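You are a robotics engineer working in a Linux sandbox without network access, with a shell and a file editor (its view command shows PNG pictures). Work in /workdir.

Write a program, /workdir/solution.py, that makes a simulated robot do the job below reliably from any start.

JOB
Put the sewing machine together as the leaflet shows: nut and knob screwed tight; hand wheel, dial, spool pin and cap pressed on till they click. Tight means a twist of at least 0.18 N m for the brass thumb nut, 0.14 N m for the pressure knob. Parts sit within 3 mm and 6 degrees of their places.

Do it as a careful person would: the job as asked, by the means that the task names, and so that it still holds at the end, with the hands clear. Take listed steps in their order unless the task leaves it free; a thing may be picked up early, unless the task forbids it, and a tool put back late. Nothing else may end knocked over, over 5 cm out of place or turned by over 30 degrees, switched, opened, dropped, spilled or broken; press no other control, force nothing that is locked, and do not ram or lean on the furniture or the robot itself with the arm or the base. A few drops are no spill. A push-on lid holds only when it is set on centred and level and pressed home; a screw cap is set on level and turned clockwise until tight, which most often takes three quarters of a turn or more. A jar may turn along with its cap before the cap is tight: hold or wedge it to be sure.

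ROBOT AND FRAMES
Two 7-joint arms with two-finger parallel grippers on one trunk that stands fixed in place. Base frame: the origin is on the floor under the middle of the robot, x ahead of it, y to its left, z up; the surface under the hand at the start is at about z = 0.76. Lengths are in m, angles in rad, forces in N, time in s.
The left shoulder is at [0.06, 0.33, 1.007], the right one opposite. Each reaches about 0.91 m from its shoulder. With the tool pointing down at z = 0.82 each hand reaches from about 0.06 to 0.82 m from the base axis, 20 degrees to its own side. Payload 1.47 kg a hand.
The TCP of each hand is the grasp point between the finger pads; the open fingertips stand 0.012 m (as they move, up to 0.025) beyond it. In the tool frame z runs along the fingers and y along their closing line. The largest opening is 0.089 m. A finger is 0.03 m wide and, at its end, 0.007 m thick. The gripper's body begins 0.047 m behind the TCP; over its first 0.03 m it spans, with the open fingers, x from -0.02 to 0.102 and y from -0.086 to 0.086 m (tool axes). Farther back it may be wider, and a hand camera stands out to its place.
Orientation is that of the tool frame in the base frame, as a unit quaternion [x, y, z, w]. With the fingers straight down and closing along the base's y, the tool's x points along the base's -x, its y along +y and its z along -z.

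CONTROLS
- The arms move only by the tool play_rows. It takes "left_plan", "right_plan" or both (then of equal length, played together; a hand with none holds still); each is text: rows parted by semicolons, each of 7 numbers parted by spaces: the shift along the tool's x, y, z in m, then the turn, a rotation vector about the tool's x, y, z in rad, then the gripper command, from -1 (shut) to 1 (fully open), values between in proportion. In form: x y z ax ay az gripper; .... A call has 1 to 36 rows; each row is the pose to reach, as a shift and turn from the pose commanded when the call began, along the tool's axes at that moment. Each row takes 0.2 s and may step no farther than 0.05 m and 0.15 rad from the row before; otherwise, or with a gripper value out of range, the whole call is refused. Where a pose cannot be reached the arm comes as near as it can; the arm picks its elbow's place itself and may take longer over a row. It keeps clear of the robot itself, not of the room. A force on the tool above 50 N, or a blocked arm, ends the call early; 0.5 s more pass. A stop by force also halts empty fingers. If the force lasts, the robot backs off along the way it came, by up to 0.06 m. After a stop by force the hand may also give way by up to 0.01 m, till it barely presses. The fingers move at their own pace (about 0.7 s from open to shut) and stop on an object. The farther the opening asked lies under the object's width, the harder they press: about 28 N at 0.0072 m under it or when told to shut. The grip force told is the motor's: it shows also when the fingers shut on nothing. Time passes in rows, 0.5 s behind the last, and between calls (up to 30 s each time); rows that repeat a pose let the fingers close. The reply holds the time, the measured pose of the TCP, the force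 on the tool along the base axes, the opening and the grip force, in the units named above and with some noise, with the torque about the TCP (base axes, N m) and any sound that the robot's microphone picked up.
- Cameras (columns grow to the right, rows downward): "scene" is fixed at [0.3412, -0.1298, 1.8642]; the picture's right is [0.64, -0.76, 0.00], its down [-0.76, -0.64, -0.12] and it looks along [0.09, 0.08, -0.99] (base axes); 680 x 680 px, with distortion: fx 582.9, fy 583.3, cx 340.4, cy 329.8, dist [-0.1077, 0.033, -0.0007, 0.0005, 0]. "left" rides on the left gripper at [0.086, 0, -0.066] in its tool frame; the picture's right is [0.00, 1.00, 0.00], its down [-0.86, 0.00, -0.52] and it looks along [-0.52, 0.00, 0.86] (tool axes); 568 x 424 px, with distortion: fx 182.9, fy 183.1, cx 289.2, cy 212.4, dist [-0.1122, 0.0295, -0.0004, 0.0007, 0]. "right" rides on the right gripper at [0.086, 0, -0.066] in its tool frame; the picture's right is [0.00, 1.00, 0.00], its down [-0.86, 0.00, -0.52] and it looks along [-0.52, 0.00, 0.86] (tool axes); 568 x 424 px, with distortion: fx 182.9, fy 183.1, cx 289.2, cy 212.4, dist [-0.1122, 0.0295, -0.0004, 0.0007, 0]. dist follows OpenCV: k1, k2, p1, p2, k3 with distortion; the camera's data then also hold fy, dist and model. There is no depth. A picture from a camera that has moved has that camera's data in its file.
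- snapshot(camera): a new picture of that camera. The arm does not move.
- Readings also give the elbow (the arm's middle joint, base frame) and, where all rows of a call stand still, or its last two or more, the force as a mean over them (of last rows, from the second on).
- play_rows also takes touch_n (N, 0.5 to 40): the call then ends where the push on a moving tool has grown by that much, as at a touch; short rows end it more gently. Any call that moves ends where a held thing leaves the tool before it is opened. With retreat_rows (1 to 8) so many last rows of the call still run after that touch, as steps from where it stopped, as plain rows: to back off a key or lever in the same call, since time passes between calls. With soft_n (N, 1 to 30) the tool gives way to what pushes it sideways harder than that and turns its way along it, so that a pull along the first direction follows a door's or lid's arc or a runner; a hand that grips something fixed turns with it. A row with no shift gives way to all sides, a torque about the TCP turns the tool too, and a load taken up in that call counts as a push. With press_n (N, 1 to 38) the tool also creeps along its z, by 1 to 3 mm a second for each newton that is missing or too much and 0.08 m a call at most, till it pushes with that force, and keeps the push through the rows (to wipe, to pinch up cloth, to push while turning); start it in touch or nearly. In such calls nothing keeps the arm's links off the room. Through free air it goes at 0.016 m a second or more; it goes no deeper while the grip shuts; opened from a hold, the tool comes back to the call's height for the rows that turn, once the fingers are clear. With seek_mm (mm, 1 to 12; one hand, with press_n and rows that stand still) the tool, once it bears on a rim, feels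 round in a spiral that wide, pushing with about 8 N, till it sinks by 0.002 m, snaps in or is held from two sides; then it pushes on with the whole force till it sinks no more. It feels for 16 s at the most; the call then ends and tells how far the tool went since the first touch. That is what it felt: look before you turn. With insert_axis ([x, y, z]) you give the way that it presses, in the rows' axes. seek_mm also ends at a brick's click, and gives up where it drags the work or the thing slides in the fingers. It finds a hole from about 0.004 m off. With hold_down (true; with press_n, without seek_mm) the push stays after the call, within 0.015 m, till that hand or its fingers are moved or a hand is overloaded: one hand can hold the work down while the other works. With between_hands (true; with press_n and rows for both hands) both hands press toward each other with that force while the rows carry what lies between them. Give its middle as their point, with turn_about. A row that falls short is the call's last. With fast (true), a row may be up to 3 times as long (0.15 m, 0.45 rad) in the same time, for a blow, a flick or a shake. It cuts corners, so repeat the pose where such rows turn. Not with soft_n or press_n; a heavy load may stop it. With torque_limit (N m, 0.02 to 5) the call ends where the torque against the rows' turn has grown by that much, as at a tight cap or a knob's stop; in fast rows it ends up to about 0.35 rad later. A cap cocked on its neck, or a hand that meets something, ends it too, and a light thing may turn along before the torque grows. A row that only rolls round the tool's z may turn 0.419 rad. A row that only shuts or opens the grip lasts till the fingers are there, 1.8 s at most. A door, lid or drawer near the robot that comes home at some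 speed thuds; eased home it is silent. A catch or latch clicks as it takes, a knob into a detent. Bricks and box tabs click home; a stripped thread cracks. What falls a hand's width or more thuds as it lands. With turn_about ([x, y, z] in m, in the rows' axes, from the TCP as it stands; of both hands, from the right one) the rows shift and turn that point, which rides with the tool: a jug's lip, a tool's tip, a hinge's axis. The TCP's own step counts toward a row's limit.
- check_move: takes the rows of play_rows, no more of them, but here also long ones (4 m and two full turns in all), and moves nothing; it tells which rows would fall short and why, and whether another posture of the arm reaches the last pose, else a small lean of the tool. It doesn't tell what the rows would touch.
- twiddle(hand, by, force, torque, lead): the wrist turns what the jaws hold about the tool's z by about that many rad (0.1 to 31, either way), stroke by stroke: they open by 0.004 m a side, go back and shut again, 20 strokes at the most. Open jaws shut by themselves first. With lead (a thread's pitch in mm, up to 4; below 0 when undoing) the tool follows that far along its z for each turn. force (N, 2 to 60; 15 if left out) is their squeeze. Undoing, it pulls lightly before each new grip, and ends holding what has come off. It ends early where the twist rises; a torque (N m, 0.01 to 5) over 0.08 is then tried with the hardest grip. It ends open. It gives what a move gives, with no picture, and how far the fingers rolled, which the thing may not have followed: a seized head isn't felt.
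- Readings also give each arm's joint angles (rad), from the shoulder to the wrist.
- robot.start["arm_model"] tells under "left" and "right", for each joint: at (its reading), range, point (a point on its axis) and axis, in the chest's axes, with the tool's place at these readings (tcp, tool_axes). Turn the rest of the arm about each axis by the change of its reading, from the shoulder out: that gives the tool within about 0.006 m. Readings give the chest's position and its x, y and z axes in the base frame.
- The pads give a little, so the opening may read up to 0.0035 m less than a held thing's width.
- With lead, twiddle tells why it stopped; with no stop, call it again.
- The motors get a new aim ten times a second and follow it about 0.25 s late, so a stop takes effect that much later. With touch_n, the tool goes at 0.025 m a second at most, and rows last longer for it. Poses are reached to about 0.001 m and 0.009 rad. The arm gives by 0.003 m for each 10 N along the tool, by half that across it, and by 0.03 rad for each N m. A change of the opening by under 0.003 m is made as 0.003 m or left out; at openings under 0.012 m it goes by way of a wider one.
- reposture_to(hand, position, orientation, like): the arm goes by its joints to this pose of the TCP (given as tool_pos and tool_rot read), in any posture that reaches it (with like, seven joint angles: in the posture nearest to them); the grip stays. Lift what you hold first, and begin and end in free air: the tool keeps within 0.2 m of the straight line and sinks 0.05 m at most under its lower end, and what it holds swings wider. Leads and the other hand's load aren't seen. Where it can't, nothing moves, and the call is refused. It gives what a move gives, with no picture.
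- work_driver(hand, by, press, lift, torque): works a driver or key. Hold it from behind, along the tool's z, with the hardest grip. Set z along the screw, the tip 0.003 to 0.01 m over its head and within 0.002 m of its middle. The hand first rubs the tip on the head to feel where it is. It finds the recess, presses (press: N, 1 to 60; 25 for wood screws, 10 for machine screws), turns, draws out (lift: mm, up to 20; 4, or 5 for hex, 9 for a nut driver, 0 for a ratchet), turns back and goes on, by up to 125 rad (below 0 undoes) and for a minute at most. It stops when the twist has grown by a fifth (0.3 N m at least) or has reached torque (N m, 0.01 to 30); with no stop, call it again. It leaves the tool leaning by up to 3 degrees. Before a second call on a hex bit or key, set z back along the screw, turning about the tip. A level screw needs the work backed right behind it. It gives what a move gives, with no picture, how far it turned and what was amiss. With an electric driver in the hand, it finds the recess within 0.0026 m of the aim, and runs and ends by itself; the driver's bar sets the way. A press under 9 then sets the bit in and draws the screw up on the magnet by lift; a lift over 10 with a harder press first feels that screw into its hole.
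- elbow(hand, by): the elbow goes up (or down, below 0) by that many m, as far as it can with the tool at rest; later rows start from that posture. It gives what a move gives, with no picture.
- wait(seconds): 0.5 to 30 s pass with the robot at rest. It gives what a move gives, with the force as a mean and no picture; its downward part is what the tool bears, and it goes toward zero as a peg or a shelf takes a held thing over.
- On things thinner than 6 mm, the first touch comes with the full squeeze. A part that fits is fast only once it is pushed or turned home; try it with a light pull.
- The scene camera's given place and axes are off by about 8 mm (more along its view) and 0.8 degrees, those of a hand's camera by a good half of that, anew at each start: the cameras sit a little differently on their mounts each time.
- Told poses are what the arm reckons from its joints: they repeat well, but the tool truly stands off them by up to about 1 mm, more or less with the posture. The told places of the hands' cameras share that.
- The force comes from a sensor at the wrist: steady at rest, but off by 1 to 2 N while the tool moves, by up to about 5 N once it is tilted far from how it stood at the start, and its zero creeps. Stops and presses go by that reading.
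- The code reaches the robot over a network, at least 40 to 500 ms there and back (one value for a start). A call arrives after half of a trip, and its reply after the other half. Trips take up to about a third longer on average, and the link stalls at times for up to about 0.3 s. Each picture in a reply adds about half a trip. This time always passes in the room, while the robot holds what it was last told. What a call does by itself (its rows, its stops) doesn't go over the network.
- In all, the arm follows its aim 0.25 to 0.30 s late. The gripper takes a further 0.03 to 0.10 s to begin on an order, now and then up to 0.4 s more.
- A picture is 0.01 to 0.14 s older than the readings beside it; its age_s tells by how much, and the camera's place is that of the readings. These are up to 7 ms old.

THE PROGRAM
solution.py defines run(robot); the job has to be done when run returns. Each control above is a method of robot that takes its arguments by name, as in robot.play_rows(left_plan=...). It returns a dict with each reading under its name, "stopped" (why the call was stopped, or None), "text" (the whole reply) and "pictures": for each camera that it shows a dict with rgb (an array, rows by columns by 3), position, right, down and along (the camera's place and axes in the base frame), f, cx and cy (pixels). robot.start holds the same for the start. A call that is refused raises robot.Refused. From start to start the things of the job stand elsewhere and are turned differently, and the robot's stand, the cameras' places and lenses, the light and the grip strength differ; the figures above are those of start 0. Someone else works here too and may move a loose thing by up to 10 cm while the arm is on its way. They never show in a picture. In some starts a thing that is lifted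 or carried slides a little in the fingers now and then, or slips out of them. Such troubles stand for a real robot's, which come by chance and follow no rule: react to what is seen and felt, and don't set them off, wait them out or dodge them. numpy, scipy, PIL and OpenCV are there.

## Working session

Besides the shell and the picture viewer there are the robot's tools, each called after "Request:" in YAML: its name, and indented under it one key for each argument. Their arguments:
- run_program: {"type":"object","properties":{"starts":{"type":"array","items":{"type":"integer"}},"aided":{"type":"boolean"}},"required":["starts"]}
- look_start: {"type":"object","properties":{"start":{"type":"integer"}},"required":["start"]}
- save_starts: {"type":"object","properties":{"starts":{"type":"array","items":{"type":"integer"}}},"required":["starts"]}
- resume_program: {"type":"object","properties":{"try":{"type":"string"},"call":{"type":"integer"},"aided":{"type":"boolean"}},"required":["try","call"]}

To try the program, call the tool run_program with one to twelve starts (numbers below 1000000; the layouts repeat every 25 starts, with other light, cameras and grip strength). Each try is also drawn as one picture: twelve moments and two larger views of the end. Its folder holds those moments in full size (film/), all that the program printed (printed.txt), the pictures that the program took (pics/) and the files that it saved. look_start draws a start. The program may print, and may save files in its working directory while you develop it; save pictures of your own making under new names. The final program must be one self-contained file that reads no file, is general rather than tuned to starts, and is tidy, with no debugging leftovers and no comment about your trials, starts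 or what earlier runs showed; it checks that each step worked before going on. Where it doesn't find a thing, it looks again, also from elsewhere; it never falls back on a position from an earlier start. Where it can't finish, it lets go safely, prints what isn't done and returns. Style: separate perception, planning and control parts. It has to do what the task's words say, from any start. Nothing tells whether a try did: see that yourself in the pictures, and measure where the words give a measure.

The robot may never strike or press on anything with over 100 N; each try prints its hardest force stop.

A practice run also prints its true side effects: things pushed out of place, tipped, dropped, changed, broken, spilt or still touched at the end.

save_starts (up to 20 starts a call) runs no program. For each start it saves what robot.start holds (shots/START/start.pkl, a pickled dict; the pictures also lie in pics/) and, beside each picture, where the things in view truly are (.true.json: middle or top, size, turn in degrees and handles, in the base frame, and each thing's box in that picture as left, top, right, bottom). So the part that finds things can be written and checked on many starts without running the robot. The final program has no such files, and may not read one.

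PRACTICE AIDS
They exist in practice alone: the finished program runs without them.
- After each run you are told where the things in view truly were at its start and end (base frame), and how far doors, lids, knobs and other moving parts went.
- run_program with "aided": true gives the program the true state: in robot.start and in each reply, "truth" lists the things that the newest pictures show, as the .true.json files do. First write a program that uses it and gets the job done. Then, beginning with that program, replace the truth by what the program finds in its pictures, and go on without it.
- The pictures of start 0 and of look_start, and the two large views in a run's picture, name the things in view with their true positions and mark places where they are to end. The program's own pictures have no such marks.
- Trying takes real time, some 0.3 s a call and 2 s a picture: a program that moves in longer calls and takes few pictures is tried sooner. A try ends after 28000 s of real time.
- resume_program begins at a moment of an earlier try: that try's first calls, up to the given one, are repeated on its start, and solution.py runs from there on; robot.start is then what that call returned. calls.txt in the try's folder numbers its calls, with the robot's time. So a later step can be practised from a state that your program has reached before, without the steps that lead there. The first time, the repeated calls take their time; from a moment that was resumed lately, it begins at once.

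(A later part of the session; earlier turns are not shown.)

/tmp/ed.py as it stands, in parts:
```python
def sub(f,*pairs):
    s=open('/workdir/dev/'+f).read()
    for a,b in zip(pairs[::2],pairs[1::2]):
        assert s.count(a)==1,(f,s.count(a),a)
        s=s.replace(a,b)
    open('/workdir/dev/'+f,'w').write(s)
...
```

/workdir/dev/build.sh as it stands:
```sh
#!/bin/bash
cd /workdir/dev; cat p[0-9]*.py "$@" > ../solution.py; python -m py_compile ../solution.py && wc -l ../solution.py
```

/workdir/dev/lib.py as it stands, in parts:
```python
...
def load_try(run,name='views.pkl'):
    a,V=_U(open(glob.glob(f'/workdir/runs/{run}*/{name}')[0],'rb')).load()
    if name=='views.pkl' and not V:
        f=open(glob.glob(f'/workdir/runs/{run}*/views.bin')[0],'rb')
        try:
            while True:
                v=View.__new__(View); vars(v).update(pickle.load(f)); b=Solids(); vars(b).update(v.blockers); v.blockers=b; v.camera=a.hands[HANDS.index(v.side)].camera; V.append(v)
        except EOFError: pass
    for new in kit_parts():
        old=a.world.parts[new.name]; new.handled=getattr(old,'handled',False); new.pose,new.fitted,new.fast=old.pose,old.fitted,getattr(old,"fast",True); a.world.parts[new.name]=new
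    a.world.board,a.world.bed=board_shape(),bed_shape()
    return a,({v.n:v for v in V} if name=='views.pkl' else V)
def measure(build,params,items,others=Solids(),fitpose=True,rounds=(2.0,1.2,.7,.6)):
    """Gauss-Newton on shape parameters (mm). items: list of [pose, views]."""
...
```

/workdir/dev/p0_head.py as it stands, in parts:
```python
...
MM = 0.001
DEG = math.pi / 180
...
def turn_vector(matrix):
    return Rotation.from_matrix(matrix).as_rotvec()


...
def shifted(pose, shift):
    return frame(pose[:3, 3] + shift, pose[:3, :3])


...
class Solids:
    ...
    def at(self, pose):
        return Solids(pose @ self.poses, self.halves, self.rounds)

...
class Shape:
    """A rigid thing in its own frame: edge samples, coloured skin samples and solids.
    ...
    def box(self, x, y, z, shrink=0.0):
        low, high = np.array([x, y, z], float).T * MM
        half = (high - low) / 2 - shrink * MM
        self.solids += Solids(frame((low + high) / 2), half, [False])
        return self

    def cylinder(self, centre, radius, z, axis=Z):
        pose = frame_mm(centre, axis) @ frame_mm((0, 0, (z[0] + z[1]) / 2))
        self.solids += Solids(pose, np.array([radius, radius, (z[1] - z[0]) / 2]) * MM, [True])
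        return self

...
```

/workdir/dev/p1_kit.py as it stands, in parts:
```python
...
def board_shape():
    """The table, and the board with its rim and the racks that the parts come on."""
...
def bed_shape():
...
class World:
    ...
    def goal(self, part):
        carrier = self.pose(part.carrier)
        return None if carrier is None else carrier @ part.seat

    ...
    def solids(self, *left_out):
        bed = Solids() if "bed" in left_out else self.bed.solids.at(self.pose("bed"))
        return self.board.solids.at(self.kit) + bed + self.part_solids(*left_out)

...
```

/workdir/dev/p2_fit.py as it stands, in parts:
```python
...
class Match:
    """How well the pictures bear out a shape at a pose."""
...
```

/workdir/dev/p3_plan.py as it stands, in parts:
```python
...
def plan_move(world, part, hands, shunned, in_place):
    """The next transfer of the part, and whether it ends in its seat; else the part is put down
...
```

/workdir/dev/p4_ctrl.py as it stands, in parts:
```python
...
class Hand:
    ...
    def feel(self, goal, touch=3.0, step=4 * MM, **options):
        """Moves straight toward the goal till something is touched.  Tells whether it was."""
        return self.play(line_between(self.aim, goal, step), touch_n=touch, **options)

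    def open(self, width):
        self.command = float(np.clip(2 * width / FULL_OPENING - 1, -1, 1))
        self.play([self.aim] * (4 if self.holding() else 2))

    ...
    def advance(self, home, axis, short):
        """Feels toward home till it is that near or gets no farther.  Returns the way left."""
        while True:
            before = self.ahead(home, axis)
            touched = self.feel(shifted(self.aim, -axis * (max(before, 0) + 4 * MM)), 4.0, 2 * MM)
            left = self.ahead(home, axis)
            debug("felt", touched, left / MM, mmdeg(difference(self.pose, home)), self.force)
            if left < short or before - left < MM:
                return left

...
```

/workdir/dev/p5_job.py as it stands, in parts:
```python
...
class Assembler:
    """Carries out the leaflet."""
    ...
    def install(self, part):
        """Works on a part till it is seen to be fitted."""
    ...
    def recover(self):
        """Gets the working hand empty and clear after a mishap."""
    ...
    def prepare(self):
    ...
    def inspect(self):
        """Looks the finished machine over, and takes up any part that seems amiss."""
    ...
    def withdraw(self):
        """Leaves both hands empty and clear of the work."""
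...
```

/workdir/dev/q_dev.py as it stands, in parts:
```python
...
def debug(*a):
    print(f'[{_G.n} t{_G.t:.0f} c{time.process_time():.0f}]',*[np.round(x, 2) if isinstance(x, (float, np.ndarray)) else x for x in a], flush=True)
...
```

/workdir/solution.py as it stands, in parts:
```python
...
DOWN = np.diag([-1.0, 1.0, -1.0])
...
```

```bash
cd /workdir/dev; cat p5_job.py
```

```text
# =============================================================================
# 5. The job
# =============================================================================

SURVEY_SPOTS = ((-0.15, 0.08), (-0.15, 0.33), (0.13, 0.36), (0.15, 0.14))
ATTEMPTS = 12
SEARCH_ORDER = ("machine arm", "top cover", "needle plate", "hand wheel", "tension dial", "felt pad", "cotton reel",
                "brass thumb nut", "bobbin case", "spool cap", "pressure knob", "feed dog", "lower bobbin",
                "winder bobbin", "needle bar", "spool pin")


class Assembler:
    """Carries out the leaflet."""

    def __init__(self, robot):
        self.robot = robot
        self.world = World()
        self.hands = [Hand(robot, side) for side in HANDS]
        self.active = None
        for hand, other in zip(self.hands, self.hands[::-1]):
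            hand.neighbour = other.berth

    def headroom(self):
        """The world's solids, and the space in which unseen things may stand."""
        unseen = Shape().box((-300, 340), (-520, 520), (0, 38))
        unseen.box((340, 800), (-900, 900), (0, 300))
        for side in (-1, 1):
            unseen.box((-250, 800), sorted((560 * side, 900 * side)), (0, 300))
        return self.world.solids() + unseen.solids.at(self.world.kit)

    def use(self, hand):
        """Gets the other hand out of this one's way."""
        if hand is not self.active:
            other = next(other for other in self.hands if other is not hand)
            other.go(other.rest, self.world.solids())
            self.active = hand

    def look_at(self, hand, target, distances, earlier=(), yaws=None, ignoring=()):
        """A picture of the target from the best place that the hand can get to, in a list that
        is empty if there is no such place."""
        self.use(hand)
        solids = self.headroom()
        eyes = [view.eye for view in earlier]
        for _, tool in zip(range(4), viewpoints(hand, target, solids, distances, eyes, yaws, self.world.solids(*ignoring))):
            try:
                hand.go(tool, solids if room(solids, hand.aim, hand.width) > 0.005 else self.world.solids())
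                return [hand.look()]
            except Trouble as trouble:
                debug("look", trouble)
        return []

    def nearest_hand(self, point):
        return min(self.hands, key=lambda hand: np.linalg.norm(hand.kinematics.shoulder - point)
                   - 0.05 * (hand is self.active))

    # --- getting to know the place ---

    def find_bed(self):
        scene = View(self.robot.start["pictures"]["scene"], Camera())
        self.world.rack_up(find_kit(self.world, [scene] + [hand.first_view for hand in self.hands]))

    def calibrate(self, hand, leading):
        """Learns how the hand's camera sits from pictures of the bed taken all round, and the
        bed's height from a light touch.  The leading hand's frame becomes the common one."""
        world, camera = self.world, hand.camera
        well = np.array([-0.008, 0.06, BED_HEIGHT])
        views = self.look_at(hand, carry(world.kit, well), (0.24, 0.3))
        if leading:
            world.rack_up(align_bed(world, views))
        outward = carry(world.kit, well) - hand.kinematics.shoulder
        side = np.sign(np.cross(outward, hand.pose[:3, 0])[2])
        for yaw in math.atan2(-outward[1], -outward[0]) + side * np.array([130, 65, 0, -65, -130]) * DEG:
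            views += self.look_at(hand, carry(world.kit, well), (0.15, 0.18, 0.22), views[1:], yaw + np.array([0, -15, 15]) * DEG)
        if len(views) < 4:
            raise Trouble("the bed can't be seen from enough sides")
        others = world.solids("bed")
        bed = fit_mount(world.bed, world.kit, views, well, others)
        debug("cal0", hand.side, bed[:3, 3] / MM, mmdeg(difference(camera.mount, np.eye(4))), Match(world.bed, bed, views, others).edges)
        if Match(world.bed, bed, views, others).edges < PLAUSIBLE:
            camera.mount = np.eye(4)
            raise Trouble("the bed was not made out")
        bed = frame(bed[:3, 3] + Z * self.touch_bed(hand, bed), turn_between(bed[:3, 2], Z) @ bed[:3, :3])
        views += self.survey(hand)
        bed = fit_pose(world.bed, bed, views, slack((5, 5, 0.02), (0.01, 0.01, 2)), others, (3, 2, 1.2, 0.8, 0.7), camera=camera)
        if leading:
            world.rack_up(bed)
        else:
            camera.base = frame(world.kit[:3, 3] - bed[:3, 3])
            hand.aim = camera.base @ hand.aim
        camera.white = measure_white(world, views)
        match = Match(world.bed, world.kit, views, others)
        debug("cal1", hand.side, mmdeg(difference(bed, np.eye(4))), mmdeg(difference(camera.mount, np.eye(4))), match.edges, match.paint, camera.white)
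        return views

    def touch(self, hand, spot, solids):
        """Sets the shut fingertips down on a spot.  Returns how far above the spot they came to rest."""
        self.use(hand)
        tools = np.array([frame(spot + Z * finger_reach(0), pointing_down(yaw)) for yaw in np.arange(16) * 22.5 * DEG])
        joints, strain = hand.kinematics.solve(tools)
        gaps = np.array([room(solids, shifted(tool, Z * 0.004), 0) for tool in tools])
        tool = tools[np.argmin(strain + 0.4 * np.abs(joints - hand.joints).max(1) + 100 * (gaps < gaps.max() - MM))]
        if hand.width > 0.005:
            hand.spread(0.001, self.world.solids())
        hand.go(shifted(tool, Z * 0.015), solids)
        hand.feel(shifted(tool, -Z * 0.01), 2.0, 2 * MM)
        return hand.ahead(tool, Z)

    def touch_bed(self, hand, bed):
        """How far the bed's top lies above its place in that pose."""
        height = self.touch(hand, carry(bed, np.array([-0.02, 0.01, BED_HEIGHT])), self.world.solids())
        hand.move(shifted(hand.aim, Z * 0.055), 1.0)
        hand.spread(FULL_OPENING, self.world.solids())
        if height < -9 * MM:
            raise Trouble("the bed was not felt")
        return height

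    def survey(self, hand, earlier=()):
        """Pictures of all the table on this hand's side, from elsewhere than the earlier ones."""
        side, views = np.sign(hand.kinematics.shoulder[1]), []
        for x, y in SURVEY_SPOTS:
            spot = carry(self.world.kit, np.array([x, y * side, 0.02]))
            near = [view for view in earlier if np.linalg.norm(view.eye - spot) < 0.32]
            views += self.look_at(hand, spot, (0.22, 0.26, 0.3), near, ignoring=self.world.parts)
        return views

    def take_stock(self, views):
        """Finds every part in the pictures, the easily told ones first."""
        world, search = self.world, Search(self.world, views)
        for part in world.parts.values():
            if part.rack is not None:
                others = world.solids(part.name)
                match = follow_part(part, part.pose, best_views(views, carry(part.pose, part.middle), others, 4), others)
                debug("rack", part.name, match.grade, match.length, mmdeg(difference(match.pose, part.pose)))
                part.pose = tidy_pose(part, match.pose) if match.grade > PLAUSIBLE else None
        for count, fallen, least in ((6, 0, LIKELY), (10, 4, 0.52)):
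            for part in (world.parts[name] for name in SEARCH_ORDER):
                if part.pose is None:
                    matches = search.matches(part, count, fallen, 0.54)
                    part.pose = matches[0].pose if matches and matches[0].grade > least else None
                    debug("stock", part.name, fallen, np.array([m.grade for m in matches]), part.pose is not None and truth(part, part.pose))
        for part in world.parts.values():
            if part.pose is None and part.rack is not None:
                part.pose = world.kit @ part.rack

    # --- finding a part ---

    def close_ups(self, part, pose, views, count):
        """Adds near pictures of the part, from other sides."""
        middle = carry(pose, part.balance)
        distances = max(0.125, 1.9 * part.radius) * np.array([1, 1.2, 1.45, 1.75])
        hand = self.nearest_hand(middle)
        for _ in range(count):
            views = views + self.look_at(hand, middle + Z * 0.008, distances, views, ignoring=[part.name])
        return views

    def examine(self, part, seen):
        """Looks closely at where the part is thought to be.  Tells whether it is there, and adds
        the pictures to those seen."""
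        world, guesses = self.world, [part.pose]
        views = self.close_ups(part, part.pose, [], 2)
        if np.linalg.norm(world.seat_offset(part)) < 0.03:
            seat = world.goal(part)
            self.refresh(views)
            if np.linalg.norm((world.goal(part) - seat)[:3, 3]) > 2 * MM:
                guesses.append(world.goal(part) @ inverse(seat) @ part.pose)
        others = world.solids(part.name).near(part.pose[:3, 3], 0.4)

        def best_match():
            return max((levelled(part, follow_part(part, guess, views, others), views, others) for guess in guesses),
                       key=lambda match: match.evidence)

        match = best_match()
        if match.grade < SURE + 0.04 or 0.2 < abs(match.pose[2, 2]) < 0.9999 and part.small:
            views = self.close_ups(part, part.pose, views, 1)
            match = best_match()
        for upright in (True, False):
            if match.grade < LIKELY + 0.04:
                other = identify(world, part, carry(guesses[-1], part.middle), views, upright)
                match = other if other.evidence > match.evidence and world.allows(part, other.pose) else match
        if world.at_seat(part, match.pose):
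            least = 0.6 if part.blends else FAINT
        else:
            match = grounded(world, part, right_way_up(part, match, views, others), views, others)
            least = 0.5 if world.at_rack(part, match.pose) else PLAUSIBLE
        debug("examine", part.name, len(views), match.grade, match.edges, match.paint, match.length, truth(part, match.pose))
        part.pose = match.pose if match.grade > least else None
        seen += views
        return part.pose is not None

    def locate(self, part):
        """Makes sure where the part is.  If it is not where it was last seen, tries its seat or
        rack, and then searches the table."""
        world, last, views = self.world, part.pose, []
        if last is not None and self.examine(part, views):
            return
        first = self.active if last is None else self.nearest_hand(last[:3, 3])
        for hand in [None] + 2 * sorted(self.hands, key=lambda hand: hand is not first):
            views += self.survey(hand, views) if hand else []
            matches = Search(world, views).matches(part, *((12, 5) if hand else (3, 2))) if views else []
            debug("search", hand and hand.side, np.array([m.grade for m in matches]))
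            guesses = [match.pose for match in matches[:3] if match.grade > (FAINT if hand else 0.52)]
            if hand is None:
                guesses += [world.goal(part)] * part.offered + ([] if part.rack is None else [world.kit @ part.rack])
            for part.pose in guesses:
                if self.examine(part, views):
                    return
        raise Trouble("it was not found")

    def refresh(self, views):
        """Follows the machine in new pictures: the bed may slide, and the arm has some play."""
        world = self.world
        for name, stray in (("bed", slack((1, 1, 0.02), (0.01, 0.01, 0.3))), ("machine arm", slack((0.4, 0.4, 0.1), 0.25)),
                            ("top cover", slack((0.2, 0.2, 0.02), (0.01, 0.01, 0.15)))):
            if name == "bed" or world.parts[name].fitted:
                loose = world.part_solids(*[part.name for part in world.riders(name)], name).near(world.pose(name)[:3, 3], 0.5)
                match = follow_assembly(world, name, views, stray, loose)
                debug("refresh", name, match.grade, match.length, mmdeg(difference(match.pose, world.pose(name))), name != "bed" and truth(world.parts[name], match.pose))
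                if match.grade > PLAUSIBLE:
                    world.move(name, match.pose)

    def misplacement(self, part):
        """How far the part is from its seat, as a share of what is allowed."""
        goal, poses = self.world.goal(part), same_poses(part, part.pose)
        tilt = min(angle_between(pose[:3, 2], goal[:3, 2]) if part.round else np.linalg.norm(difference(pose, goal)[3:])
                   for pose in poses)
        shift = np.linalg.norm(carry(part.pose, part.middle) - carry(goal, part.middle))
        debug("misplacement", part.name, (carry(part.pose, part.middle) - carry(goal, part.middle)) / MM, tilt / DEG)
        return max(shift / (3 * MM), tilt / (6 * DEG))

    def pat(self, part):
        """Tells by the height of its top whether a part lies in its seat, and rubs it in if it
        rests on the seat's edge."""
        world, goal = self.world, self.world.goal(part)
        top = carry(goal, Z * part.hull[:, 2].max())
        hand = self.nearest_hand(top)
        for offset in [(goal - part.pose)[:3, 3] * [1, 1, 0], 2 * MM * X, -2 * MM * X, None]:
            height = self.touch(hand, top, world.solids(part.name))
            debug("pat", part.name, height / MM, offset)
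            if not MM < height < 7 * MM or offset is None:
                break
            hand.rub(offset)
        hand.move(shifted(hand.aim, Z * 0.03))
        return -2 * MM < height < MM

    def is_fitted(self, part):
        """Finds the part, and tells whether it sits in its place and is fast."""
        world = self.world
        if part.blends and part.offered and part.pose is not None and world.at_seat(part, part.pose) and self.pat(part):
            part.pose = world.goal(part)
            return True
        self.locate(part)
        allowed = 1.5 if part.clicks else 0.85
        if allowed < self.misplacement(part) < 2 * allowed:
            self.locate(part)
        if self.misplacement(part) > allowed:
            part.fast = not (part.clicks or part.twist)
            return False
        return part.fast

    # --- carrying a part ---

    def grasp(self, part, transfer):
        world, hand = self.world, transfer.hand
        self.use(hand)
        others = world.solids(part.name).near(part.pose[:3, 3], 0.4)
        hand.spread(transfer.take_opening, world.solids())
        tool = transfer.start @ transfer.hold
        hand.go(shifted(tool, way_out(tool) * 0.035), world.solids())
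        match = settle(part, transfer.start, [hand.look()], others, slack((2, 2, 0.1), (0.1, 0.1, 0.1 if part.round else 1)))
        debug("hover", match.grade, match.length, mmdeg(difference(match.pose, transfer.start)), truth(part, match.pose))
        if match.grade < 0.42 and match.length > 40:
            raise Mishap("it has moved")
        tool, part.handled = match.pose @ transfer.hold, True
        hand.move(shifted(tool, way_out(tool) * 0.025))
        if hand.feel(tool, 4.0, 3 * MM) and np.linalg.norm(hand.pose[:3, 3] - tool[:3, 3]) > 2 * MM:
            raise Trouble("the fingers met something on the way")
        hand.play([tool] * 2)
        hand.shut()
        debug("shut", hand.width / MM, transfer.width / MM, hand.force, mmdeg(difference(hand.pose, tool)), hand.reply[hand.side + "_grasp_force"])
        if not -5 * MM < hand.width - transfer.width < 2.5 * MM:
            raise Trouble("the fingers did not close on it")
        pose = shifted(match.pose, -carry(inverse(hand.pose), tool[:3, 3])[1] * hand.pose[:3, 1])
        view = hand.look()
        square = np.allclose(squared(part, pose), pose, atol=0.003) and not well_seen(part)
        match = settle(part, pose, [view], others, slack((0.7, 0.7, 0.1), 0.02 if square else 1.0))
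        debug("gripped", match.grade, match.length, mmdeg(difference(match.pose, pose)), truth(part, match.pose))
        pose = revised(part, pose, match, [view], others)
        pictured = pose if well_seen(part) else settle_load(part, hand.pose, pose, view, others).pose
        hand.grip, hand.pictured_grip = inverse(hand.pose) @ pose, inverse(hand.pose) @ pictured
        hand.load, hand.held_width, part.pose = part, hand.width, None

    def lift(self, hand, stroke):
        goal = shifted(hand.aim, stroke)
        if hand.feel(goal, 25.0, 5 * MM):
            self.let_go(hand, hand.width + 0.006)
            raise Trouble("it is stuck")
        self.check_load(hand)

    def check_load(self, hand):
        """Looks at how the part now sits in the fingers."""
        part, view = hand.load, hand.look()
        others = self.world.solids().near(hand.pose[:3, 3], 0.3)
        match = follow_load(part, hand.pose, hand.pictured_grip, view, others)
        debug("load", hand.width / MM, match.grade, match.length, mmdeg(difference(inverse(hand.pose) @ match.pose, hand.pictured_grip)), truth(part, match.pose))
        pictured = inverse(hand.pose) @ revised(part, hand.pose @ hand.pictured_grip, match, [view], others)
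        hand.grip, hand.pictured_grip = pictured @ inverse(hand.pictured_grip) @ hand.grip, pictured
        debug("   now", truth(part, hand.pose @ hand.grip))
        return view

    def let_go(self, hand, opening):
        """Opens the fingers and draws them off what they held."""
        if hand.load:
            hand.load.pose, hand.load = hand.pose @ hand.grip, None
        hand.open(opening)
        hand.move(shifted(hand.aim, way_out(hand.aim) * 0.03), 0.4)

    def put_down(self, hand, pose, opening, height=0.025):
        """Lowers the held part till it stands in that pose, and lets go."""
        hand.go(shifted(pose, Z * height) @ inverse(hand.grip), self.world.solids())
        self.check_load(hand)
        tool = pose @ inverse(hand.grip)
        hand.move(shifted(tool, Z * (height - 0.017)))
        hand.feel(shifted(tool, -Z * 0.006), 2.5, 1.5 * MM)
        self.let_go(hand, opening)

    # --- fitting a part ---

    def line_up(self, part, transfer):
        """Carries the part to just before its place.  Returns the tool's pose with the part home."""
        world, hand = self.world, transfer.hand
        axis = world.goal(part)[:3, 2]
        hand.go(shifted(transfer.end, axis * (part.depth + 0.012)) @ inverse(hand.grip), world.solids())
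        view = self.check_load(hand)
        base = "machine arm" if "machine arm" in world.carriers(part) else "bed"
        match = follow_assembly(world, base, [view], slack((0.7, 0.7, 0.1), 0.01), part.shape.solids.at(hand.pose @ hand.grip))
        debug("machine", base, match.grade, match.length, mmdeg(difference(match.pose, world.pose(base))))
        seen = match.pose @ inverse(world.pose(base)) if match.grade > FAINT else np.eye(4)
        home = seen @ transfer.end @ inverse(hand.grip)
        if match.grade > PLAUSIBLE and np.linalg.norm((seen @ transfer.end - transfer.end)[:3, 3]) > 2.5 * MM:
            world.move("bed", seen @ world.pose("bed"))
            transfer.end = seen @ transfer.end
        hand.trim(shifted(home, axis * (part.depth + 0.004)))
        return home

    def slide_home(self, part, hand, home, axis):
        """Feels the part onto its seat, or as far as its thread or catch.  Where it meets an
        edge, a part that goes over a post or would swing in the fingers is tapped down all round;
        else, or if that fails, the hand feels for the way in a spiral.  Tells whether the part
        got there."""
        short = part.thread + 1.5 * MM if part.twist else (4.5 * MM if part.clicks else 1.5 * MM)
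        if part.pivots and not hand.enter(home, axis, part.depth, 1.5):
            if not hand.peck(home, axis, hand.ahead(home, axis), PECKS * (2.2 if part.round else 1), 1.5):
                return False
        left = hand.advance(home, axis, short)
        if part.on_post and left > max(short, part.depth - 3 * MM) and hand.peck(home, axis, left, PECKS, 4.0):
            left = hand.advance(home, axis, short)
        for width in (4 * MM, 6 * MM):
            if left > short and not (part.on_post and part.clicks) and not (part.pivots and left > part.depth - 0.035):
                hand.seek(axis, width)
                debug("seek", mmdeg(difference(hand.pose, home)), hand.force, hand.reply["stopped"])
                left = hand.advance(home, axis, short)
        beside = np.linalg.norm(np.cross((hand.pose - home)[:3, 3], axis))
        near_enough = part.depth - 3 * MM if part.clicks else min(short + 2.5 * MM, part.depth / 2)
        return hand.ahead(home, axis) < max(short, near_enough) and beside < (8 * MM if part.pivots else 5.5 * MM)

    def screw_tight(self, part, hand, home):
        """Turns the part down its thread till the twist rises, and stays up on a second try."""
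        hand.load, part.pose = None, hand.pose @ hand.grip
        start, axis, turned = hand.pose, home[:3, 2], 0.0
        way = np.clip((home - start)[:3, 3] @ axis + MM, 0, part.thread)
        for _ in range(9):
            rolled, tight = hand.twiddle(9, 1.5 * part.twist, part.pitch)
            turned += rolled
            debug("twiddle", turned, mmdeg(difference(hand.pose, start)), hand.reply["stopped"], hand.sounds)
            if tight and rolled < 1:
                part.pose = self.world.goal(part)
                return True
            sunk = min(turned / (2 * math.pi) * part.pitch, way)
            axes = turn_between(hand.pose[:3, 2], start[:3, 2]) @ hand.pose[:3, :3]
            hand.move(frame(start[:3, 3] + sunk * start[:3, 2], axes), 0.3)
            hand.raise_elbow()
        return False

    def seat(self, part, transfer, in_place):
        """Brings the held part home, makes it fast and lets go.  A part that won't go in or
        won't click is drawn back and lined up anew."""
        hand, goal, part.offered = transfer.hand, self.world.goal(part), True
        axis = goal[:3, 2]
        for _ in range(3):
            if in_place:
                home = shifted(hand.pose, -axis * carry(inverse(goal), (hand.pose @ hand.grip)[:3, 3])[2])
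            else:
                home = self.line_up(part, transfer)
            hand.sounds, in_place = "", False
            if self.slide_home(part, hand, home, axis):
                debug("seated", (lambda m: (m.grade, m.length, mmdeg(difference(m.pose, transfer.end)), truth(part, m.pose)))(settle(part, hand.pose @ hand.grip, [hand.look()], self.world.solids(), slack(1, 4))))
                if not part.clicks or hand.press(axis, 30, max(hand.ahead(home, axis), 0) + 9 * MM):
                    break
            if hand.feel(shifted(hand.aim, axis * (part.depth + 0.012 - hand.ahead(home, axis))), 15.0):
                break
        else:
            raise Trouble("it would not go in")
        if part.twist:
            part.fast = self.screw_tight(part, hand, home)
        elif transfer.cramped and not part.clicks:
            hand.play([shifted(hand.aim, axis * 1.5 * MM)] * 2)
        self.let_go(hand, transfer.leave_opening)
        if part.clicks:
            part.fast = hand.clicked()
            part.pose = self.world.goal(part) if part.fast else part.pose

    def plan(self, part, shunned, in_place):
        """shunned: the hands and tool poses with which the work on this part came to nothing."""
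        nearest = self.nearest_hand(part.pose[:3, 3])
        hands = [(hand, 1.0 * (hand is not self.active) + 0.5 * (hand is not nearest)
                  + 2.0 * sum(failed is hand for failed, _ in shunned)) for hand in self.hands]
        tools = [tool for _, tool in shunned]
        transfer, final = plan_move(self.world, part, hands, tools, in_place)
        if transfer is None and angle_between(part.pose[:3, 2], Z) < 25 * DEG:
            part.pose = squared(part, part.pose)
            transfer, final = plan_move(self.world, part, hands, tools, in_place)
        if transfer is None:
            raise Trouble("there is no way to hold it")
        return transfer, final

    def install(self, part):
        """Works on a part till it is seen to be fitted."""
        shunned, in_place, trouble = [], False, None
        for _ in range(ATTEMPTS):
            transfer = None
            try:
                if trouble:
                    self.recover()
                trouble = None
                if self.is_fitted(part):
                    part.fitted = True
                    part.pose = self.world.goal(part) if part.clicks or part.twist else part.pose
                    return
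                beside, before = self.world.seat_offset(part)
                in_place = not (in_place or part.fast) and beside < 3 * MM and before < part.depth + MM
                transfer, final = self.plan(part, shunned, in_place)
                debug("plan", transfer.hand.side, final, in_place, transfer.cost, transfer.hold[:3, 3] / MM, turn_vector(transfer.hold[:3, :3] @ DOWN) / DEG)
                self.grasp(part, transfer)
                if not (in_place and final):
                    self.lift(transfer.hand, transfer.lift)
                if final:
                    self.seat(part, transfer, in_place)
                else:
                    self.put_down(transfer.hand, transfer.end, transfer.leave_opening)
            except Trouble as caught:
                debug("TROUBLE", part.name, caught)
                trouble = caught
                if transfer and not isinstance(trouble, Mishap):
                    shunned.append((transfer.hand, (transfer.end if transfer.hand.load else transfer.start) @ transfer.hold))
        raise Trouble(f"{part.name}: {trouble or 'it does not stay in its place'}")

    def recover(self):
        """Gets the working hand empty and clear after a mishap."""
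        hand = self.active
        if hand.load and not hand.lost_load():
            part = hand.load
            deep = part.rack is not None and part.rack[2, 3] > 0.012
            try:
                self.put_down(hand, plan_setting_aside(self.world, hand), hand.width + 0.008, 0.025 + deep * part.depth)
                return
            except Trouble:
                if hand.load and not hand.lost_load():
                    hand.feel(shifted(hand.aim, -Z * 0.3), 3.0, 5 * MM)
        if hand.load:
            part, pose = hand.load, hand.pose @ hand.grip
            drop = carry(pose, part.hull)[:, 2].min() - self.world.floor(pose[None, :3, 3])[0]
            hand.load, part.pose = None, shifted(pose, -Z * drop)
        if hand.holding():
            hand.open(hand.width + 0.008)
        if room(self.world.solids(), hand.aim, hand.width) < 0.015:
            hand.play(line_between(hand.aim, shifted(hand.aim, way_out(hand.aim) * 0.03)))

    def prepare(self):
        self.find_bed()
        views = []
        for hand in self.hands[::-1]:
            try:
                views += self.calibrate(hand, not views)
            except Trouble as trouble:
                debug("TROUBLE", trouble)
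                self.recover()
                views += self.calibrate(hand, not views)
        self.take_stock(views)

    def inspect(self):
        """Looks the finished machine over, and takes up any part that seems amiss."""
        world, arm = self.world, self.world.parts["machine arm"]
        views = self.close_ups(arm, arm.pose, [], 3)
        self.refresh(views)
        for part in world.parts.values():
            match = follow_part(part, part.pose, views, world.solids(part.name), 2 * MM)
            debug("inspect", part.name, match.grade, match.length)
            if match.length > 100 and match.grade < FAINT:
                part.fitted = False
                self.install(part)

    def withdraw(self):
        """Leaves both hands empty and clear of the work."""
        for _ in range(3):
            try:
                if self.active:
                    if self.active.load or self.active.holding():
                        self.recover()
                    self.active.go(self.active.rest, self.world.solids())
                return
            except Trouble:
                self.active.play(line_between(self.active.aim, shifted(self.active.aim, Z * 0.05)), touch_n=10)
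```

```bash
cd /workdir/dev; ./build.sh q_dev.py; cat /tmp/t20.py; echo ------; cat /tmp/t40.py; cat /tmp/ed.py; cat pr.sh tr.sh; ls /workdir/runs | tail -30; df -h /workdir | tail -1; free -m
```

```text
2631 ../solution.py
exec(open('/workdir/dev/lib.py').read())
a,V=load_try('018'); w=a.world; w.bed_shift=np.eye(4)
a.hands=Assembler(type("R",(),{"start":pickle.load(open("/workdir/shots/4/start.pkl","rb"))})).hands
for n in ['spool pin','tension dial','hand wheel','winder bobbin','felt pad','cotton reel','spool cap']:
    p=w.parts[n]; t=time.process_time()
    if n in('spool pin','tension dial'): p.pose=w.kit@p.rack; p.fitted=False
    tr,fin=plan_move(w,p,[(h,0) for h in a.hands],[],False)
    print(n,fin,tr and (tr.hand.side,round(tr.cost,2),tr.hold[:3,3]/MM,turn_vector(tr.hold[:3,:3]@DOWN)/DEG,tr.take_opening,tr.leave_opening),round(time.process_time()-t,1))
    p.pose=w.goal(p); p.fitted=True
------
exec(open('/workdir/dev/lib.py').read())
import re
for run,calls in (('020_start79',(124,126)),('020_start76',(534,536,540))):
    a,V=load_try(run)
    tr=open(f'/workdir/runs/{run}/trace.txt').read()
    h=a.hands[1]; k=h.kinematics; w=a.world
    for c in calls:
        blk=tr.split(f'#{c} ')[1].split('\n#')[0]
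        g=lambda n: np.array(eval(re.search(n+r': (.*)',blk).group(1)))
        j=g('right_joint angles'); pose=frame(g('right_tool_pos'),Rotation.from_quat(g('right_tool_rot')).as_matrix())
        t,p,ax=k.forward(j[None]); js,st=k.solve(pose[None])
        print(run,c,'wrist',p[0,5],'elbow',p[0,3],'z',pose[:3,2],'solve',js[0],st,'true',j)
        print(' forearm',k.forearm_room(j[None],h.neighbour),k.forearm_room(js,h.neighbour),k.forearm_room(j[None],w.solids()),'room nb',room(h.neighbour,pose,.03),'foot',room(h.foot,pose,.03), k.forward(js)[1][0,[3,5]])
    print(h.neighbour.poses[:,:3,3],h.neighbour.halves)
def sub(f,*pairs):
    s=open('/workdir/dev/'+f).read()
    for a,b in zip(pairs[::2],pairs[1::2]):
        assert s.count(a)==1,(f,s.count(a),a)
        s=s.replace(a,b)
    open('/workdir/dev/'+f,'w').write(s)
def swap(f,start,end,new):
    s=open('/workdir/dev/'+f).read()
    assert s.count(start)==1,(f,s.count(start),start)
    i=s.index(start); j=s.index(end,i+1) if end else len(s)
    open('/workdir/dev/'+f,'w').write(s[:i]+new+s[j:])
#!/bin/bash
# pr.sh run_start from to [exclude]
grep -v '^$' /workdir/runs/$1/printed.txt | awk -v a=$2 -v b=$3 '{if(substr($0,1,1)=="["){n=substr($1,2)+0}} n>=a&&n<=b' | grep -v "${4:-unload}" | sed 's/  */ /g; s/ t[0-9]* c[0-9]*\]/]/; s/true tilt/tt/; s/\[ /[/g' | cut -c1-${5:-170}
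#!/bin/bash
# tr.sh run side from to
f=$(ls -d /workdir/runs/$1*)/trace.txt; o=right; [ $2 = right ] && o=left
grep -v "^$o\|^chest\|elbow:\|joint angles\|joints allow\|^$\|_rot:" $f | awk -v a=$3 -v b=$4 '/^#/{n=substr($1,2)+0; if(n>=a&&n<=b) printf "\n"} n>=a&&n<=b{printf "%s | ",$0}' | sed "s/$2_//g" | cut -c1-${5:-700}; echo
009_start26
009_start27
010_start25
010_start43
010_start44
010_start45
010_start47
010_start48
011_start3
012_start3
013_start3
014_start28
014_start29
015_start29
016_start29
017_start29
018_start29
019_start29
019_start50
019_start51
019_start64
019_start69
020_start76
020_start77
020_start79
020_start80
020_start82
020_start91
020_start93
020_start95
/dev/vda        252G  5.4G   76G   7% /
               total        used        free      shared  buff/cache   available
Mem:            3984         298        3760          13          97        3685
Swap:              0           0           0
```

```bash
cd /workdir/dev; python - <<'E'
exec(open('/tmp/ed.py').read())
sub('lib.py',"new.handled=getattr(old,'handled',False); new.pose","new.handled=getattr(old,'handled',False); new.offered=getattr(old,'offered',False); new.pose",
"    a.world.board,a.world.bed=board_shape(),bed_shape()\n    return a,",
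"    a.world.board,a.world.bed=board_shape(),bed_shape()\n    for h,o in zip(a.hands,a.hands[::-1]): h.neighbour=Shape().box((-90, 140), (-115, 115), (-350, 60)).solids.at(o.rest)+Shape().cylinder((*o.kinematics.shoulder[:2] / MM, 0), 130, (600, 1300)).solids\n    return a,")
E
cat > /tmp/t50.py <<'E'
exec(open('/workdir/dev/lib.py').read())
import os
for run in sys.argv[1:]:
    st=sorted(glob.glob(f'/workdir/runs/{run}/state_*.pkl'),key=lambda f:int(f.split('_')[-1][:-4]))[0]
    a,n=load_try(run,os.path.basename(st)); w=a.world
    print(run,n)
    for p in w.parts.values():
        if p.pose is None: print('  ',p.name,'no pose'); p.pose=w.goal(p); p.fitted=True; continue
        t=time.process_time()
        tr,fin=plan_move(w,p,[(h,0) for h in a.hands],[],False)
        print('  ',p.name,fin,tr and (tr.hand.side,round(tr.cost,1),(tr.hold[:3,3]/MM).round(1),(turn_vector(tr.hold[:3,:3]@DOWN)/DEG).round(0),round(tr.take_opening/MM,1),round(tr.leave_opening/MM,1),'CRAMPED'*tr.cramped),round(time.process_time()-t,1),flush=True)
        p.pose=w.goal(p); p.fitted=True
E
export OMP_NUM_THREADS=1; (python /tmp/t50.py 020_start76 020_start77 > /tmp/o1.txt 2>&1 &  python /tmp/t50.py 020_start79 020_start95 > /tmp/o2.txt 2>&1; wait); cat /tmp/o1.txt /tmp/o2.txt
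```

```text
020_start76 58
Traceback (most recent call last):
  File "/tmp/t50.py", line 11, in <module>
    print('  ',p.name,fin,tr and (tr.hand.side,round(tr.cost,1),(tr.hold[:3,3]/MM).round(1),(turn_vector(tr.hold[:3,:3]@DOWN)/DEG).round(0),round(tr.take_opening/MM,1),round(tr.leave_opening/MM,1),'CRAMPED'*tr.cramped),round(time.process_time()-t,1),flush=True)
                                                                                                                                                                                                     ~~~~~~~~~^~~~~~~~~~~
TypeError: can't multiply sequence by non-int of type 'numpy.bool'
020_start79 56
Traceback (most recent call last):
  File "/tmp/t50.py", line 11, in <module>
    print('  ',p.name,fin,tr and (tr.hand.side,round(tr.cost,1),(tr.hold[:3,3]/MM).round(1),(turn_vector(tr.hold[:3,:3]@DOWN)/DEG).round(0),round(tr.take_opening/MM,1),round(tr.leave_opening/MM,1),'CRAMPED'*tr.cramped),round(time.process_time()-t,1),flush=True)
                                                                                                                                                                                                     ~~~~~~~~~^~~~~~~~~~~
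TypeError: can't multiply sequence by non-int of type 'numpy.bool'
```

```bash
cd /workdir/dev; sed -i "s/'CRAMPED'\*tr.cramped/'CRAMPED'*bool(tr.cramped)/" /tmp/t50.py; export OMP_NUM_THREADS=1; (python /tmp/t50.py 020_start76 020_start77 > /tmp/o1.txt 2>&1 &  python /tmp/t50.py 020_start79 020_start95 > /tmp/o2.txt 2>&1; wait); cat /tmp/o1.txt /tmp/o2.txt | sed 's/np.float64//g; s/array//g'
```

```text
020_start76 58
   bobbin case True ('left', (7.8), ([ 0.6,  0. , 30.7]), ([ 0., -7.,  0.]), (45.8), (33.0), 'CRAMPED') 5.0
   feed dog True ('left', (1.2), ([ 3.1,  0. , 30.7]), ([0., 7., 0.]), (41.8), (30.8), '') 8.6
   lower bobbin True ('left', (2.9), ([ -0. ,   0. , -21.1]), ([  -0., -180.,   -0.]), (34.2), (26.2), '') 1.6
   needle plate True ('left', (3.1), ([ -3.3, -17. ,  33.6]), ([ 0., -7.,  0.]), (24.0), (20.0), '') 2.3
   machine arm True ('left', (0.0), ([ 0. , 79. , 96.5]), ([ -0.,  -0., -90.]), (58.4), (54.4), '') 1.6
   top cover True ('right', (0.4), ([ 0. , 60. , 26.6]), ([ -0.,  -0., -90.]), (52.2), (48.2), '') 1.3
   brass thumb nut True ('left', (0.7), ([-0. ,  0. , 29.2]), ([0., 0., 0.]), (41.0), (37.0), '') 0.9
   pressure knob True ('left', (1.8), ([-0. ,  0. , 31.5]), ([0., 0., 0.]), (39.0), (35.0), '') 1.2
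   needle bar True ('left', (0.6), ([ 0. ,  0. , 29.1]), ([0., 0., 0.]), (28.0), (24.0), '') 3.3
   spool pin True ('right', (0.5), ([ 0. ,  0. , 29.8]), ([0., 0., 0.]), (20.1), (16.1), '') 3.1
   tension dial True ('left', (1.6), ([-20.9,   0. ,  16.4]), ([ -0., -90.,  -0.]), (41.8), (30.8), '') 2.8
   hand wheel True ('right', (0.3), ([10.5,  0. , 10.6]), ([ 0., 90.,  0.]), (86.0), (82.0), '') 3.8
   winder bobbin False ('left', (9.8), ([22.5,  0. , 14. ]), ([ 0., 90.,  0.]), (26.2), (30.2), '') 20.4
   felt pad True ('right', (1.8), ([-0. ,  0. , 23.9]), ([0., 0., 0.]), (41.8), (37.8), '') 2.6
   cotton reel True ('right', (0.1), ([ 0.,  0., 39.]), ([0., 0., 0.]), (38.8), (34.8), '') 4.0
   spool cap True ('left', (1.7), ([-0. ,  0. , 27.6]), ([0., 0., 0.]), (38.1), (34.1), '') 1.8
020_start77 59
   bobbin case True ('right', (6.1), ([-0. ,  0. , 29.7]), ([0., 0., 0.]), (45.8), (33.0), 'CRAMPED') 5.7
   feed dog True ('left', (3.0), ([10.2,  0. , 32. ]), ([ 0., 22.,  0.]), (41.8), (30.8), '') 4.4
   lower bobbin True ('left', (8.5), ([-4.4,  0. , 35.8]), ([ 0., 15.,  0.]), (34.2), (23.2), '') 6.3
   needle plate True ('left', (2.3), ([ -3.3, -17. ,  33.6]), ([-12.,   0., 180.]), (24.0), (20.0), '') 3.3
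   machine arm True ('right', (2.7), ([  0. ,  79. , 110.9]), ([ 6., -6., 90.]), (58.4), (54.4), '') 1.3
   top cover True ('right', (1.2), ([ 0. , 60. , 28.1]), ([ -0.,  -0., -90.]), (52.2), (48.2), '') 0.8
   brass thumb nut False ('right', (3.2), ([-12. ,   0. ,  29.2]), ([  0., -38.,   0.]), (41.0), (37.0), '') 1.6
   pressure knob True ('right', (2.3), ([-0. ,  0. , 31.5]), ([0., 0., 0.]), (39.0), (35.0), '') 0.9
   needle bar True ('left', (1.8), ([-3.8,  0. , 28.7]), ([ 0., -7.,  0.]), (28.0), (24.0), '') 2.1
   spool pin True ('right', (0.5), ([ 0. ,  0. , 29.8]), ([0., 0., 0.]), (20.1), (16.1), '') 1.9
   tension dial True ('right', (1.2), ([-20.9,   0. ,  16.4]), ([ -0., -90.,  -0.]), (41.8), (30.8), '') 1.5
   hand wheel True ('right', (0.4), ([10.5,  0. , 10.6]), ([ 0., 90.,  0.]), (86.0), (82.0), '') 2.5
   winder bobbin True ('right', (0.7), ([-0. ,  0. , 28.1]), ([0., 0., 0.]), (34.2), (30.2), '') 2.2
   felt pad True ('right', (1.7), ([ -0. ,   0. , -19.9]), ([  -0., -180.,   -0.]), (41.8), (37.8), '') 1.7
   cotton reel True ('right', (0.6), ([ 1.7,  0. , 32.7]), ([0., 7., 0.]), (38.8), (34.8), '') 4.1
   spool cap True ('right', (1.6), ([-0. ,  0. , 27.6]), ([0., 0., 0.]), (38.1), (34.1), '') 1.8
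020_start79 56
   bobbin case True ('right', (6.2), ([-0. ,  0. , 29.7]), ([0., 0., 0.]), (45.8), (33.0), 'CRAMPED') 6.5
   feed dog True ('left', (1.7), ([-6.3,  0. , 30.9]), ([  0., -15.,   0.]), (41.8), (30.8), '') 4.5
   lower bobbin False ('left', (2.9), ([  1. ,   0. , -19.7]), ([  0., 150.,   0.]), (34.2), (30.2), '') 39.3
   needle plate True ('left', (1.5), ([ -4., -17.,  33.]), ([  0.,   0., 180.]), (24.0), (20.0), '') 3.6
   machine arm True ('right', (0.0), ([ 0. , 79. , 96.5]), ([ -0.,  -0., -90.]), (58.4), (54.4), '') 2.2
   top cover True ('right', (0.4), ([ 0. , 60. , 26.6]), ([ -0.,  -0., -90.]), (52.2), (48.2), '') 1.5
   brass thumb nut True ('right', (0.6), ([-0. ,  0. , 29.2]), ([0., 0., 0.]), (41.0), (37.0), '') 1.5
   pressure knob True ('left', (1.1), ([-0. ,  0. , 31.5]), ([0., 0., 0.]), (39.0), (35.0), '') 1.4
   needle bar True ('left', (0.6), ([ 0. ,  0. , 29.1]), ([0., 0., 0.]), (28.0), (24.0), '') 3.4
   spool pin True ('right', (0.4), ([ 0. ,  0. , 29.8]), ([0., 0., 0.]), (20.1), (16.1), '') 3.0
   tension dial True ('right', (1.1), ([18.9,  0. , 16.4]), ([ 0., 90.,  0.]), (41.8), (37.8), '') 2.8
   hand wheel True ('right', (0.3), ([10.5,  0. , 10.6]), ([ 0., 90.,  0.]), (86.0), (82.0), '') 3.8
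   winder bobbin True ('right', (2.8), ([  9.4,   0. , -16.8]), ([  0., 158.,   0.]), (34.2), (30.2), '') 2.9
   felt pad True ('right', (1.7), ([-0. ,  0. , 23.9]), ([0., 0., 0.]), (41.8), (37.8), '') 2.7
   cotton reel True ('right', (0.1), ([ 0.,  0., 33.]), ([0., 0., 0.]), (38.8), (34.8), '') 5.5
   spool cap True ('right', (1.6), ([-0. ,  0. , 27.6]), ([0., 0., 0.]), (38.1), (34.1), '') 3.0
020_start95 56
   bobbin case True ('left', (6.2), ([-0. ,  0. , 29.7]), ([0., 0., 0.]), (45.8), (33.0), 'CRAMPED') 22.6
   feed dog True ('left', (2.9), ([ 6.9, -0. , 33.4]), ([ 23.,  -0., 178.]), (41.8), (30.8), '') 7.8
   lower bobbin True ('left', (3.3), ([ -0. ,   0. , -21.1]), ([  -0., -180.,   -0.]), (34.2), (26.2), '') 10.4
   needle plate True ('left', (1.5), ([ -4., -17.,  33.]), ([  0.,   0., 180.]), (24.0), (20.0), '') 2.2
   machine arm True ('left', (0.1), ([ 0. , 79. , 96.5]), ([ 0.,  0., 90.]), (58.4), (54.4), '') 1.2
   top cover True ('left', (0.4), ([ 0. , 60. , 26.6]), ([ -0.,  -0., -90.]), (52.2), (48.2), '') 0.9
   brass thumb nut True ('left', (2.2), ([-0. ,  0. , 33.2]), ([0., 0., 0.]), (41.0), (37.0), '') 0.9
   pressure knob True ('left', (1.2), ([-0. ,  0. , 31.5]), ([0., 0., 0.]), (39.0), (35.0), '') 1.0
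   needle bar True ('left', (0.5), ([ 0. ,  0. , 29.1]), ([0., 0., 0.]), (28.0), (24.0), '') 2.2
   spool pin True ('right', (0.4), ([ 0. ,  0. , 29.8]), ([0., 0., 0.]), (20.1), (16.1), '') 2.0
   tension dial True ('left', (1.2), ([-20.9,   0. ,  16.4]), ([ -0., -90.,  -0.]), (41.8), (30.8), '') 1.9
   hand wheel True ('right', (0.3), ([10.5,  0. , 10.6]), ([ 0., 90.,  0.]), (86.0), (82.0), '') 2.6
   winder bobbin True ('left', (0.7), ([ -0. ,   0. , -16.1]), ([  -0., -180.,   -0.]), (34.2), (30.2), '') 2.0
   felt pad True ('left', (1.7), ([-0. ,  0. , 23.9]), ([0., 0., 0.]), (41.8), (37.8), '') 2.1
   cotton reel False ('right', (4.1), ([17.2,  0. , -2.4]), ([  0., 142.,   0.]), (38.8), (34.8), '') 4.1
   spool cap True ('right', (1.5), ([-0. ,  0. , 27.6]), ([0., 0., 0.]), (38.1), (34.1), '') 2.7
```

```bash
cd /workdir/dev; cat > z_run.py <<'E'


def run(robot):
    assembler = Assembler(robot)
    parts = assembler.world.parts.values()
    try:
        assembler.prepare()
        for part in parts:
            assembler.install(part)
        assembler.inspect()
        print("The sewing machine is put together.")
    except Exception as trouble:
        print(f"Could not finish ({trouble}). Not fitted:", ", ".join(part.name for part in parts if not part.fitted))
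    assembler.withdraw()
E
cat > clean.py <<'E'
import glob,re,py_compile
src=''.join(open(f).read() for f in sorted(glob.glob('/workdir/dev/p[0-9]*.py')))+open('/workdir/dev/z_run.py').read()
out=[l for l in src.split('\n') if not l.lstrip().startswith('debug(') and not l.rstrip().endswith('# dev')]
open('/workdir/dev/clean_solution.py','w').write('\n'.join(out))
py_compile.compile('/workdir/dev/clean_solution.py',doraise=True); print(len(out),'lines')
E
python - <<'E'
exec(open('/tmp/ed.py').read())
sub('p5_job.py','''            except Trouble as trouble:
                debug("look", trouble)
        return []''','''            except Trouble:
                debug("look", sys.exc_info()[1])
                continue
        return []''',
'''            except Trouble as trouble:
                debug("TROUBLE", trouble)
                self.recover()''','''            except Trouble:
                debug("TROUBLE", sys.exc_info()[1])
                self.recover()''',
'''        match = Match(world.bed, world.kit, views, others)
        debug("cal1"''','''        match = Match(world.bed, world.kit, views, others)  # dev
        debug("cal1"''')
sub('p4_ctrl.py','''            touched = self.feel(shifted(self.aim, -axis * (max(before, 0) + 4 * MM)), 4.0, 2 * MM)''','''            self.feel(shifted(self.aim, -axis * (max(before, 0) + 4 * MM)), 4.0, 2 * MM)''',
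'debug("felt", touched,','debug("felt", bool(self.reply["stopped"]),')
E
python clean.py; python -m pyflakes clean_solution.py 2>&1 | head; ./build.sh q_dev.py
```

```text
2560 lines
python3.13: No module named pyflakes
2632 ../solution.py
```

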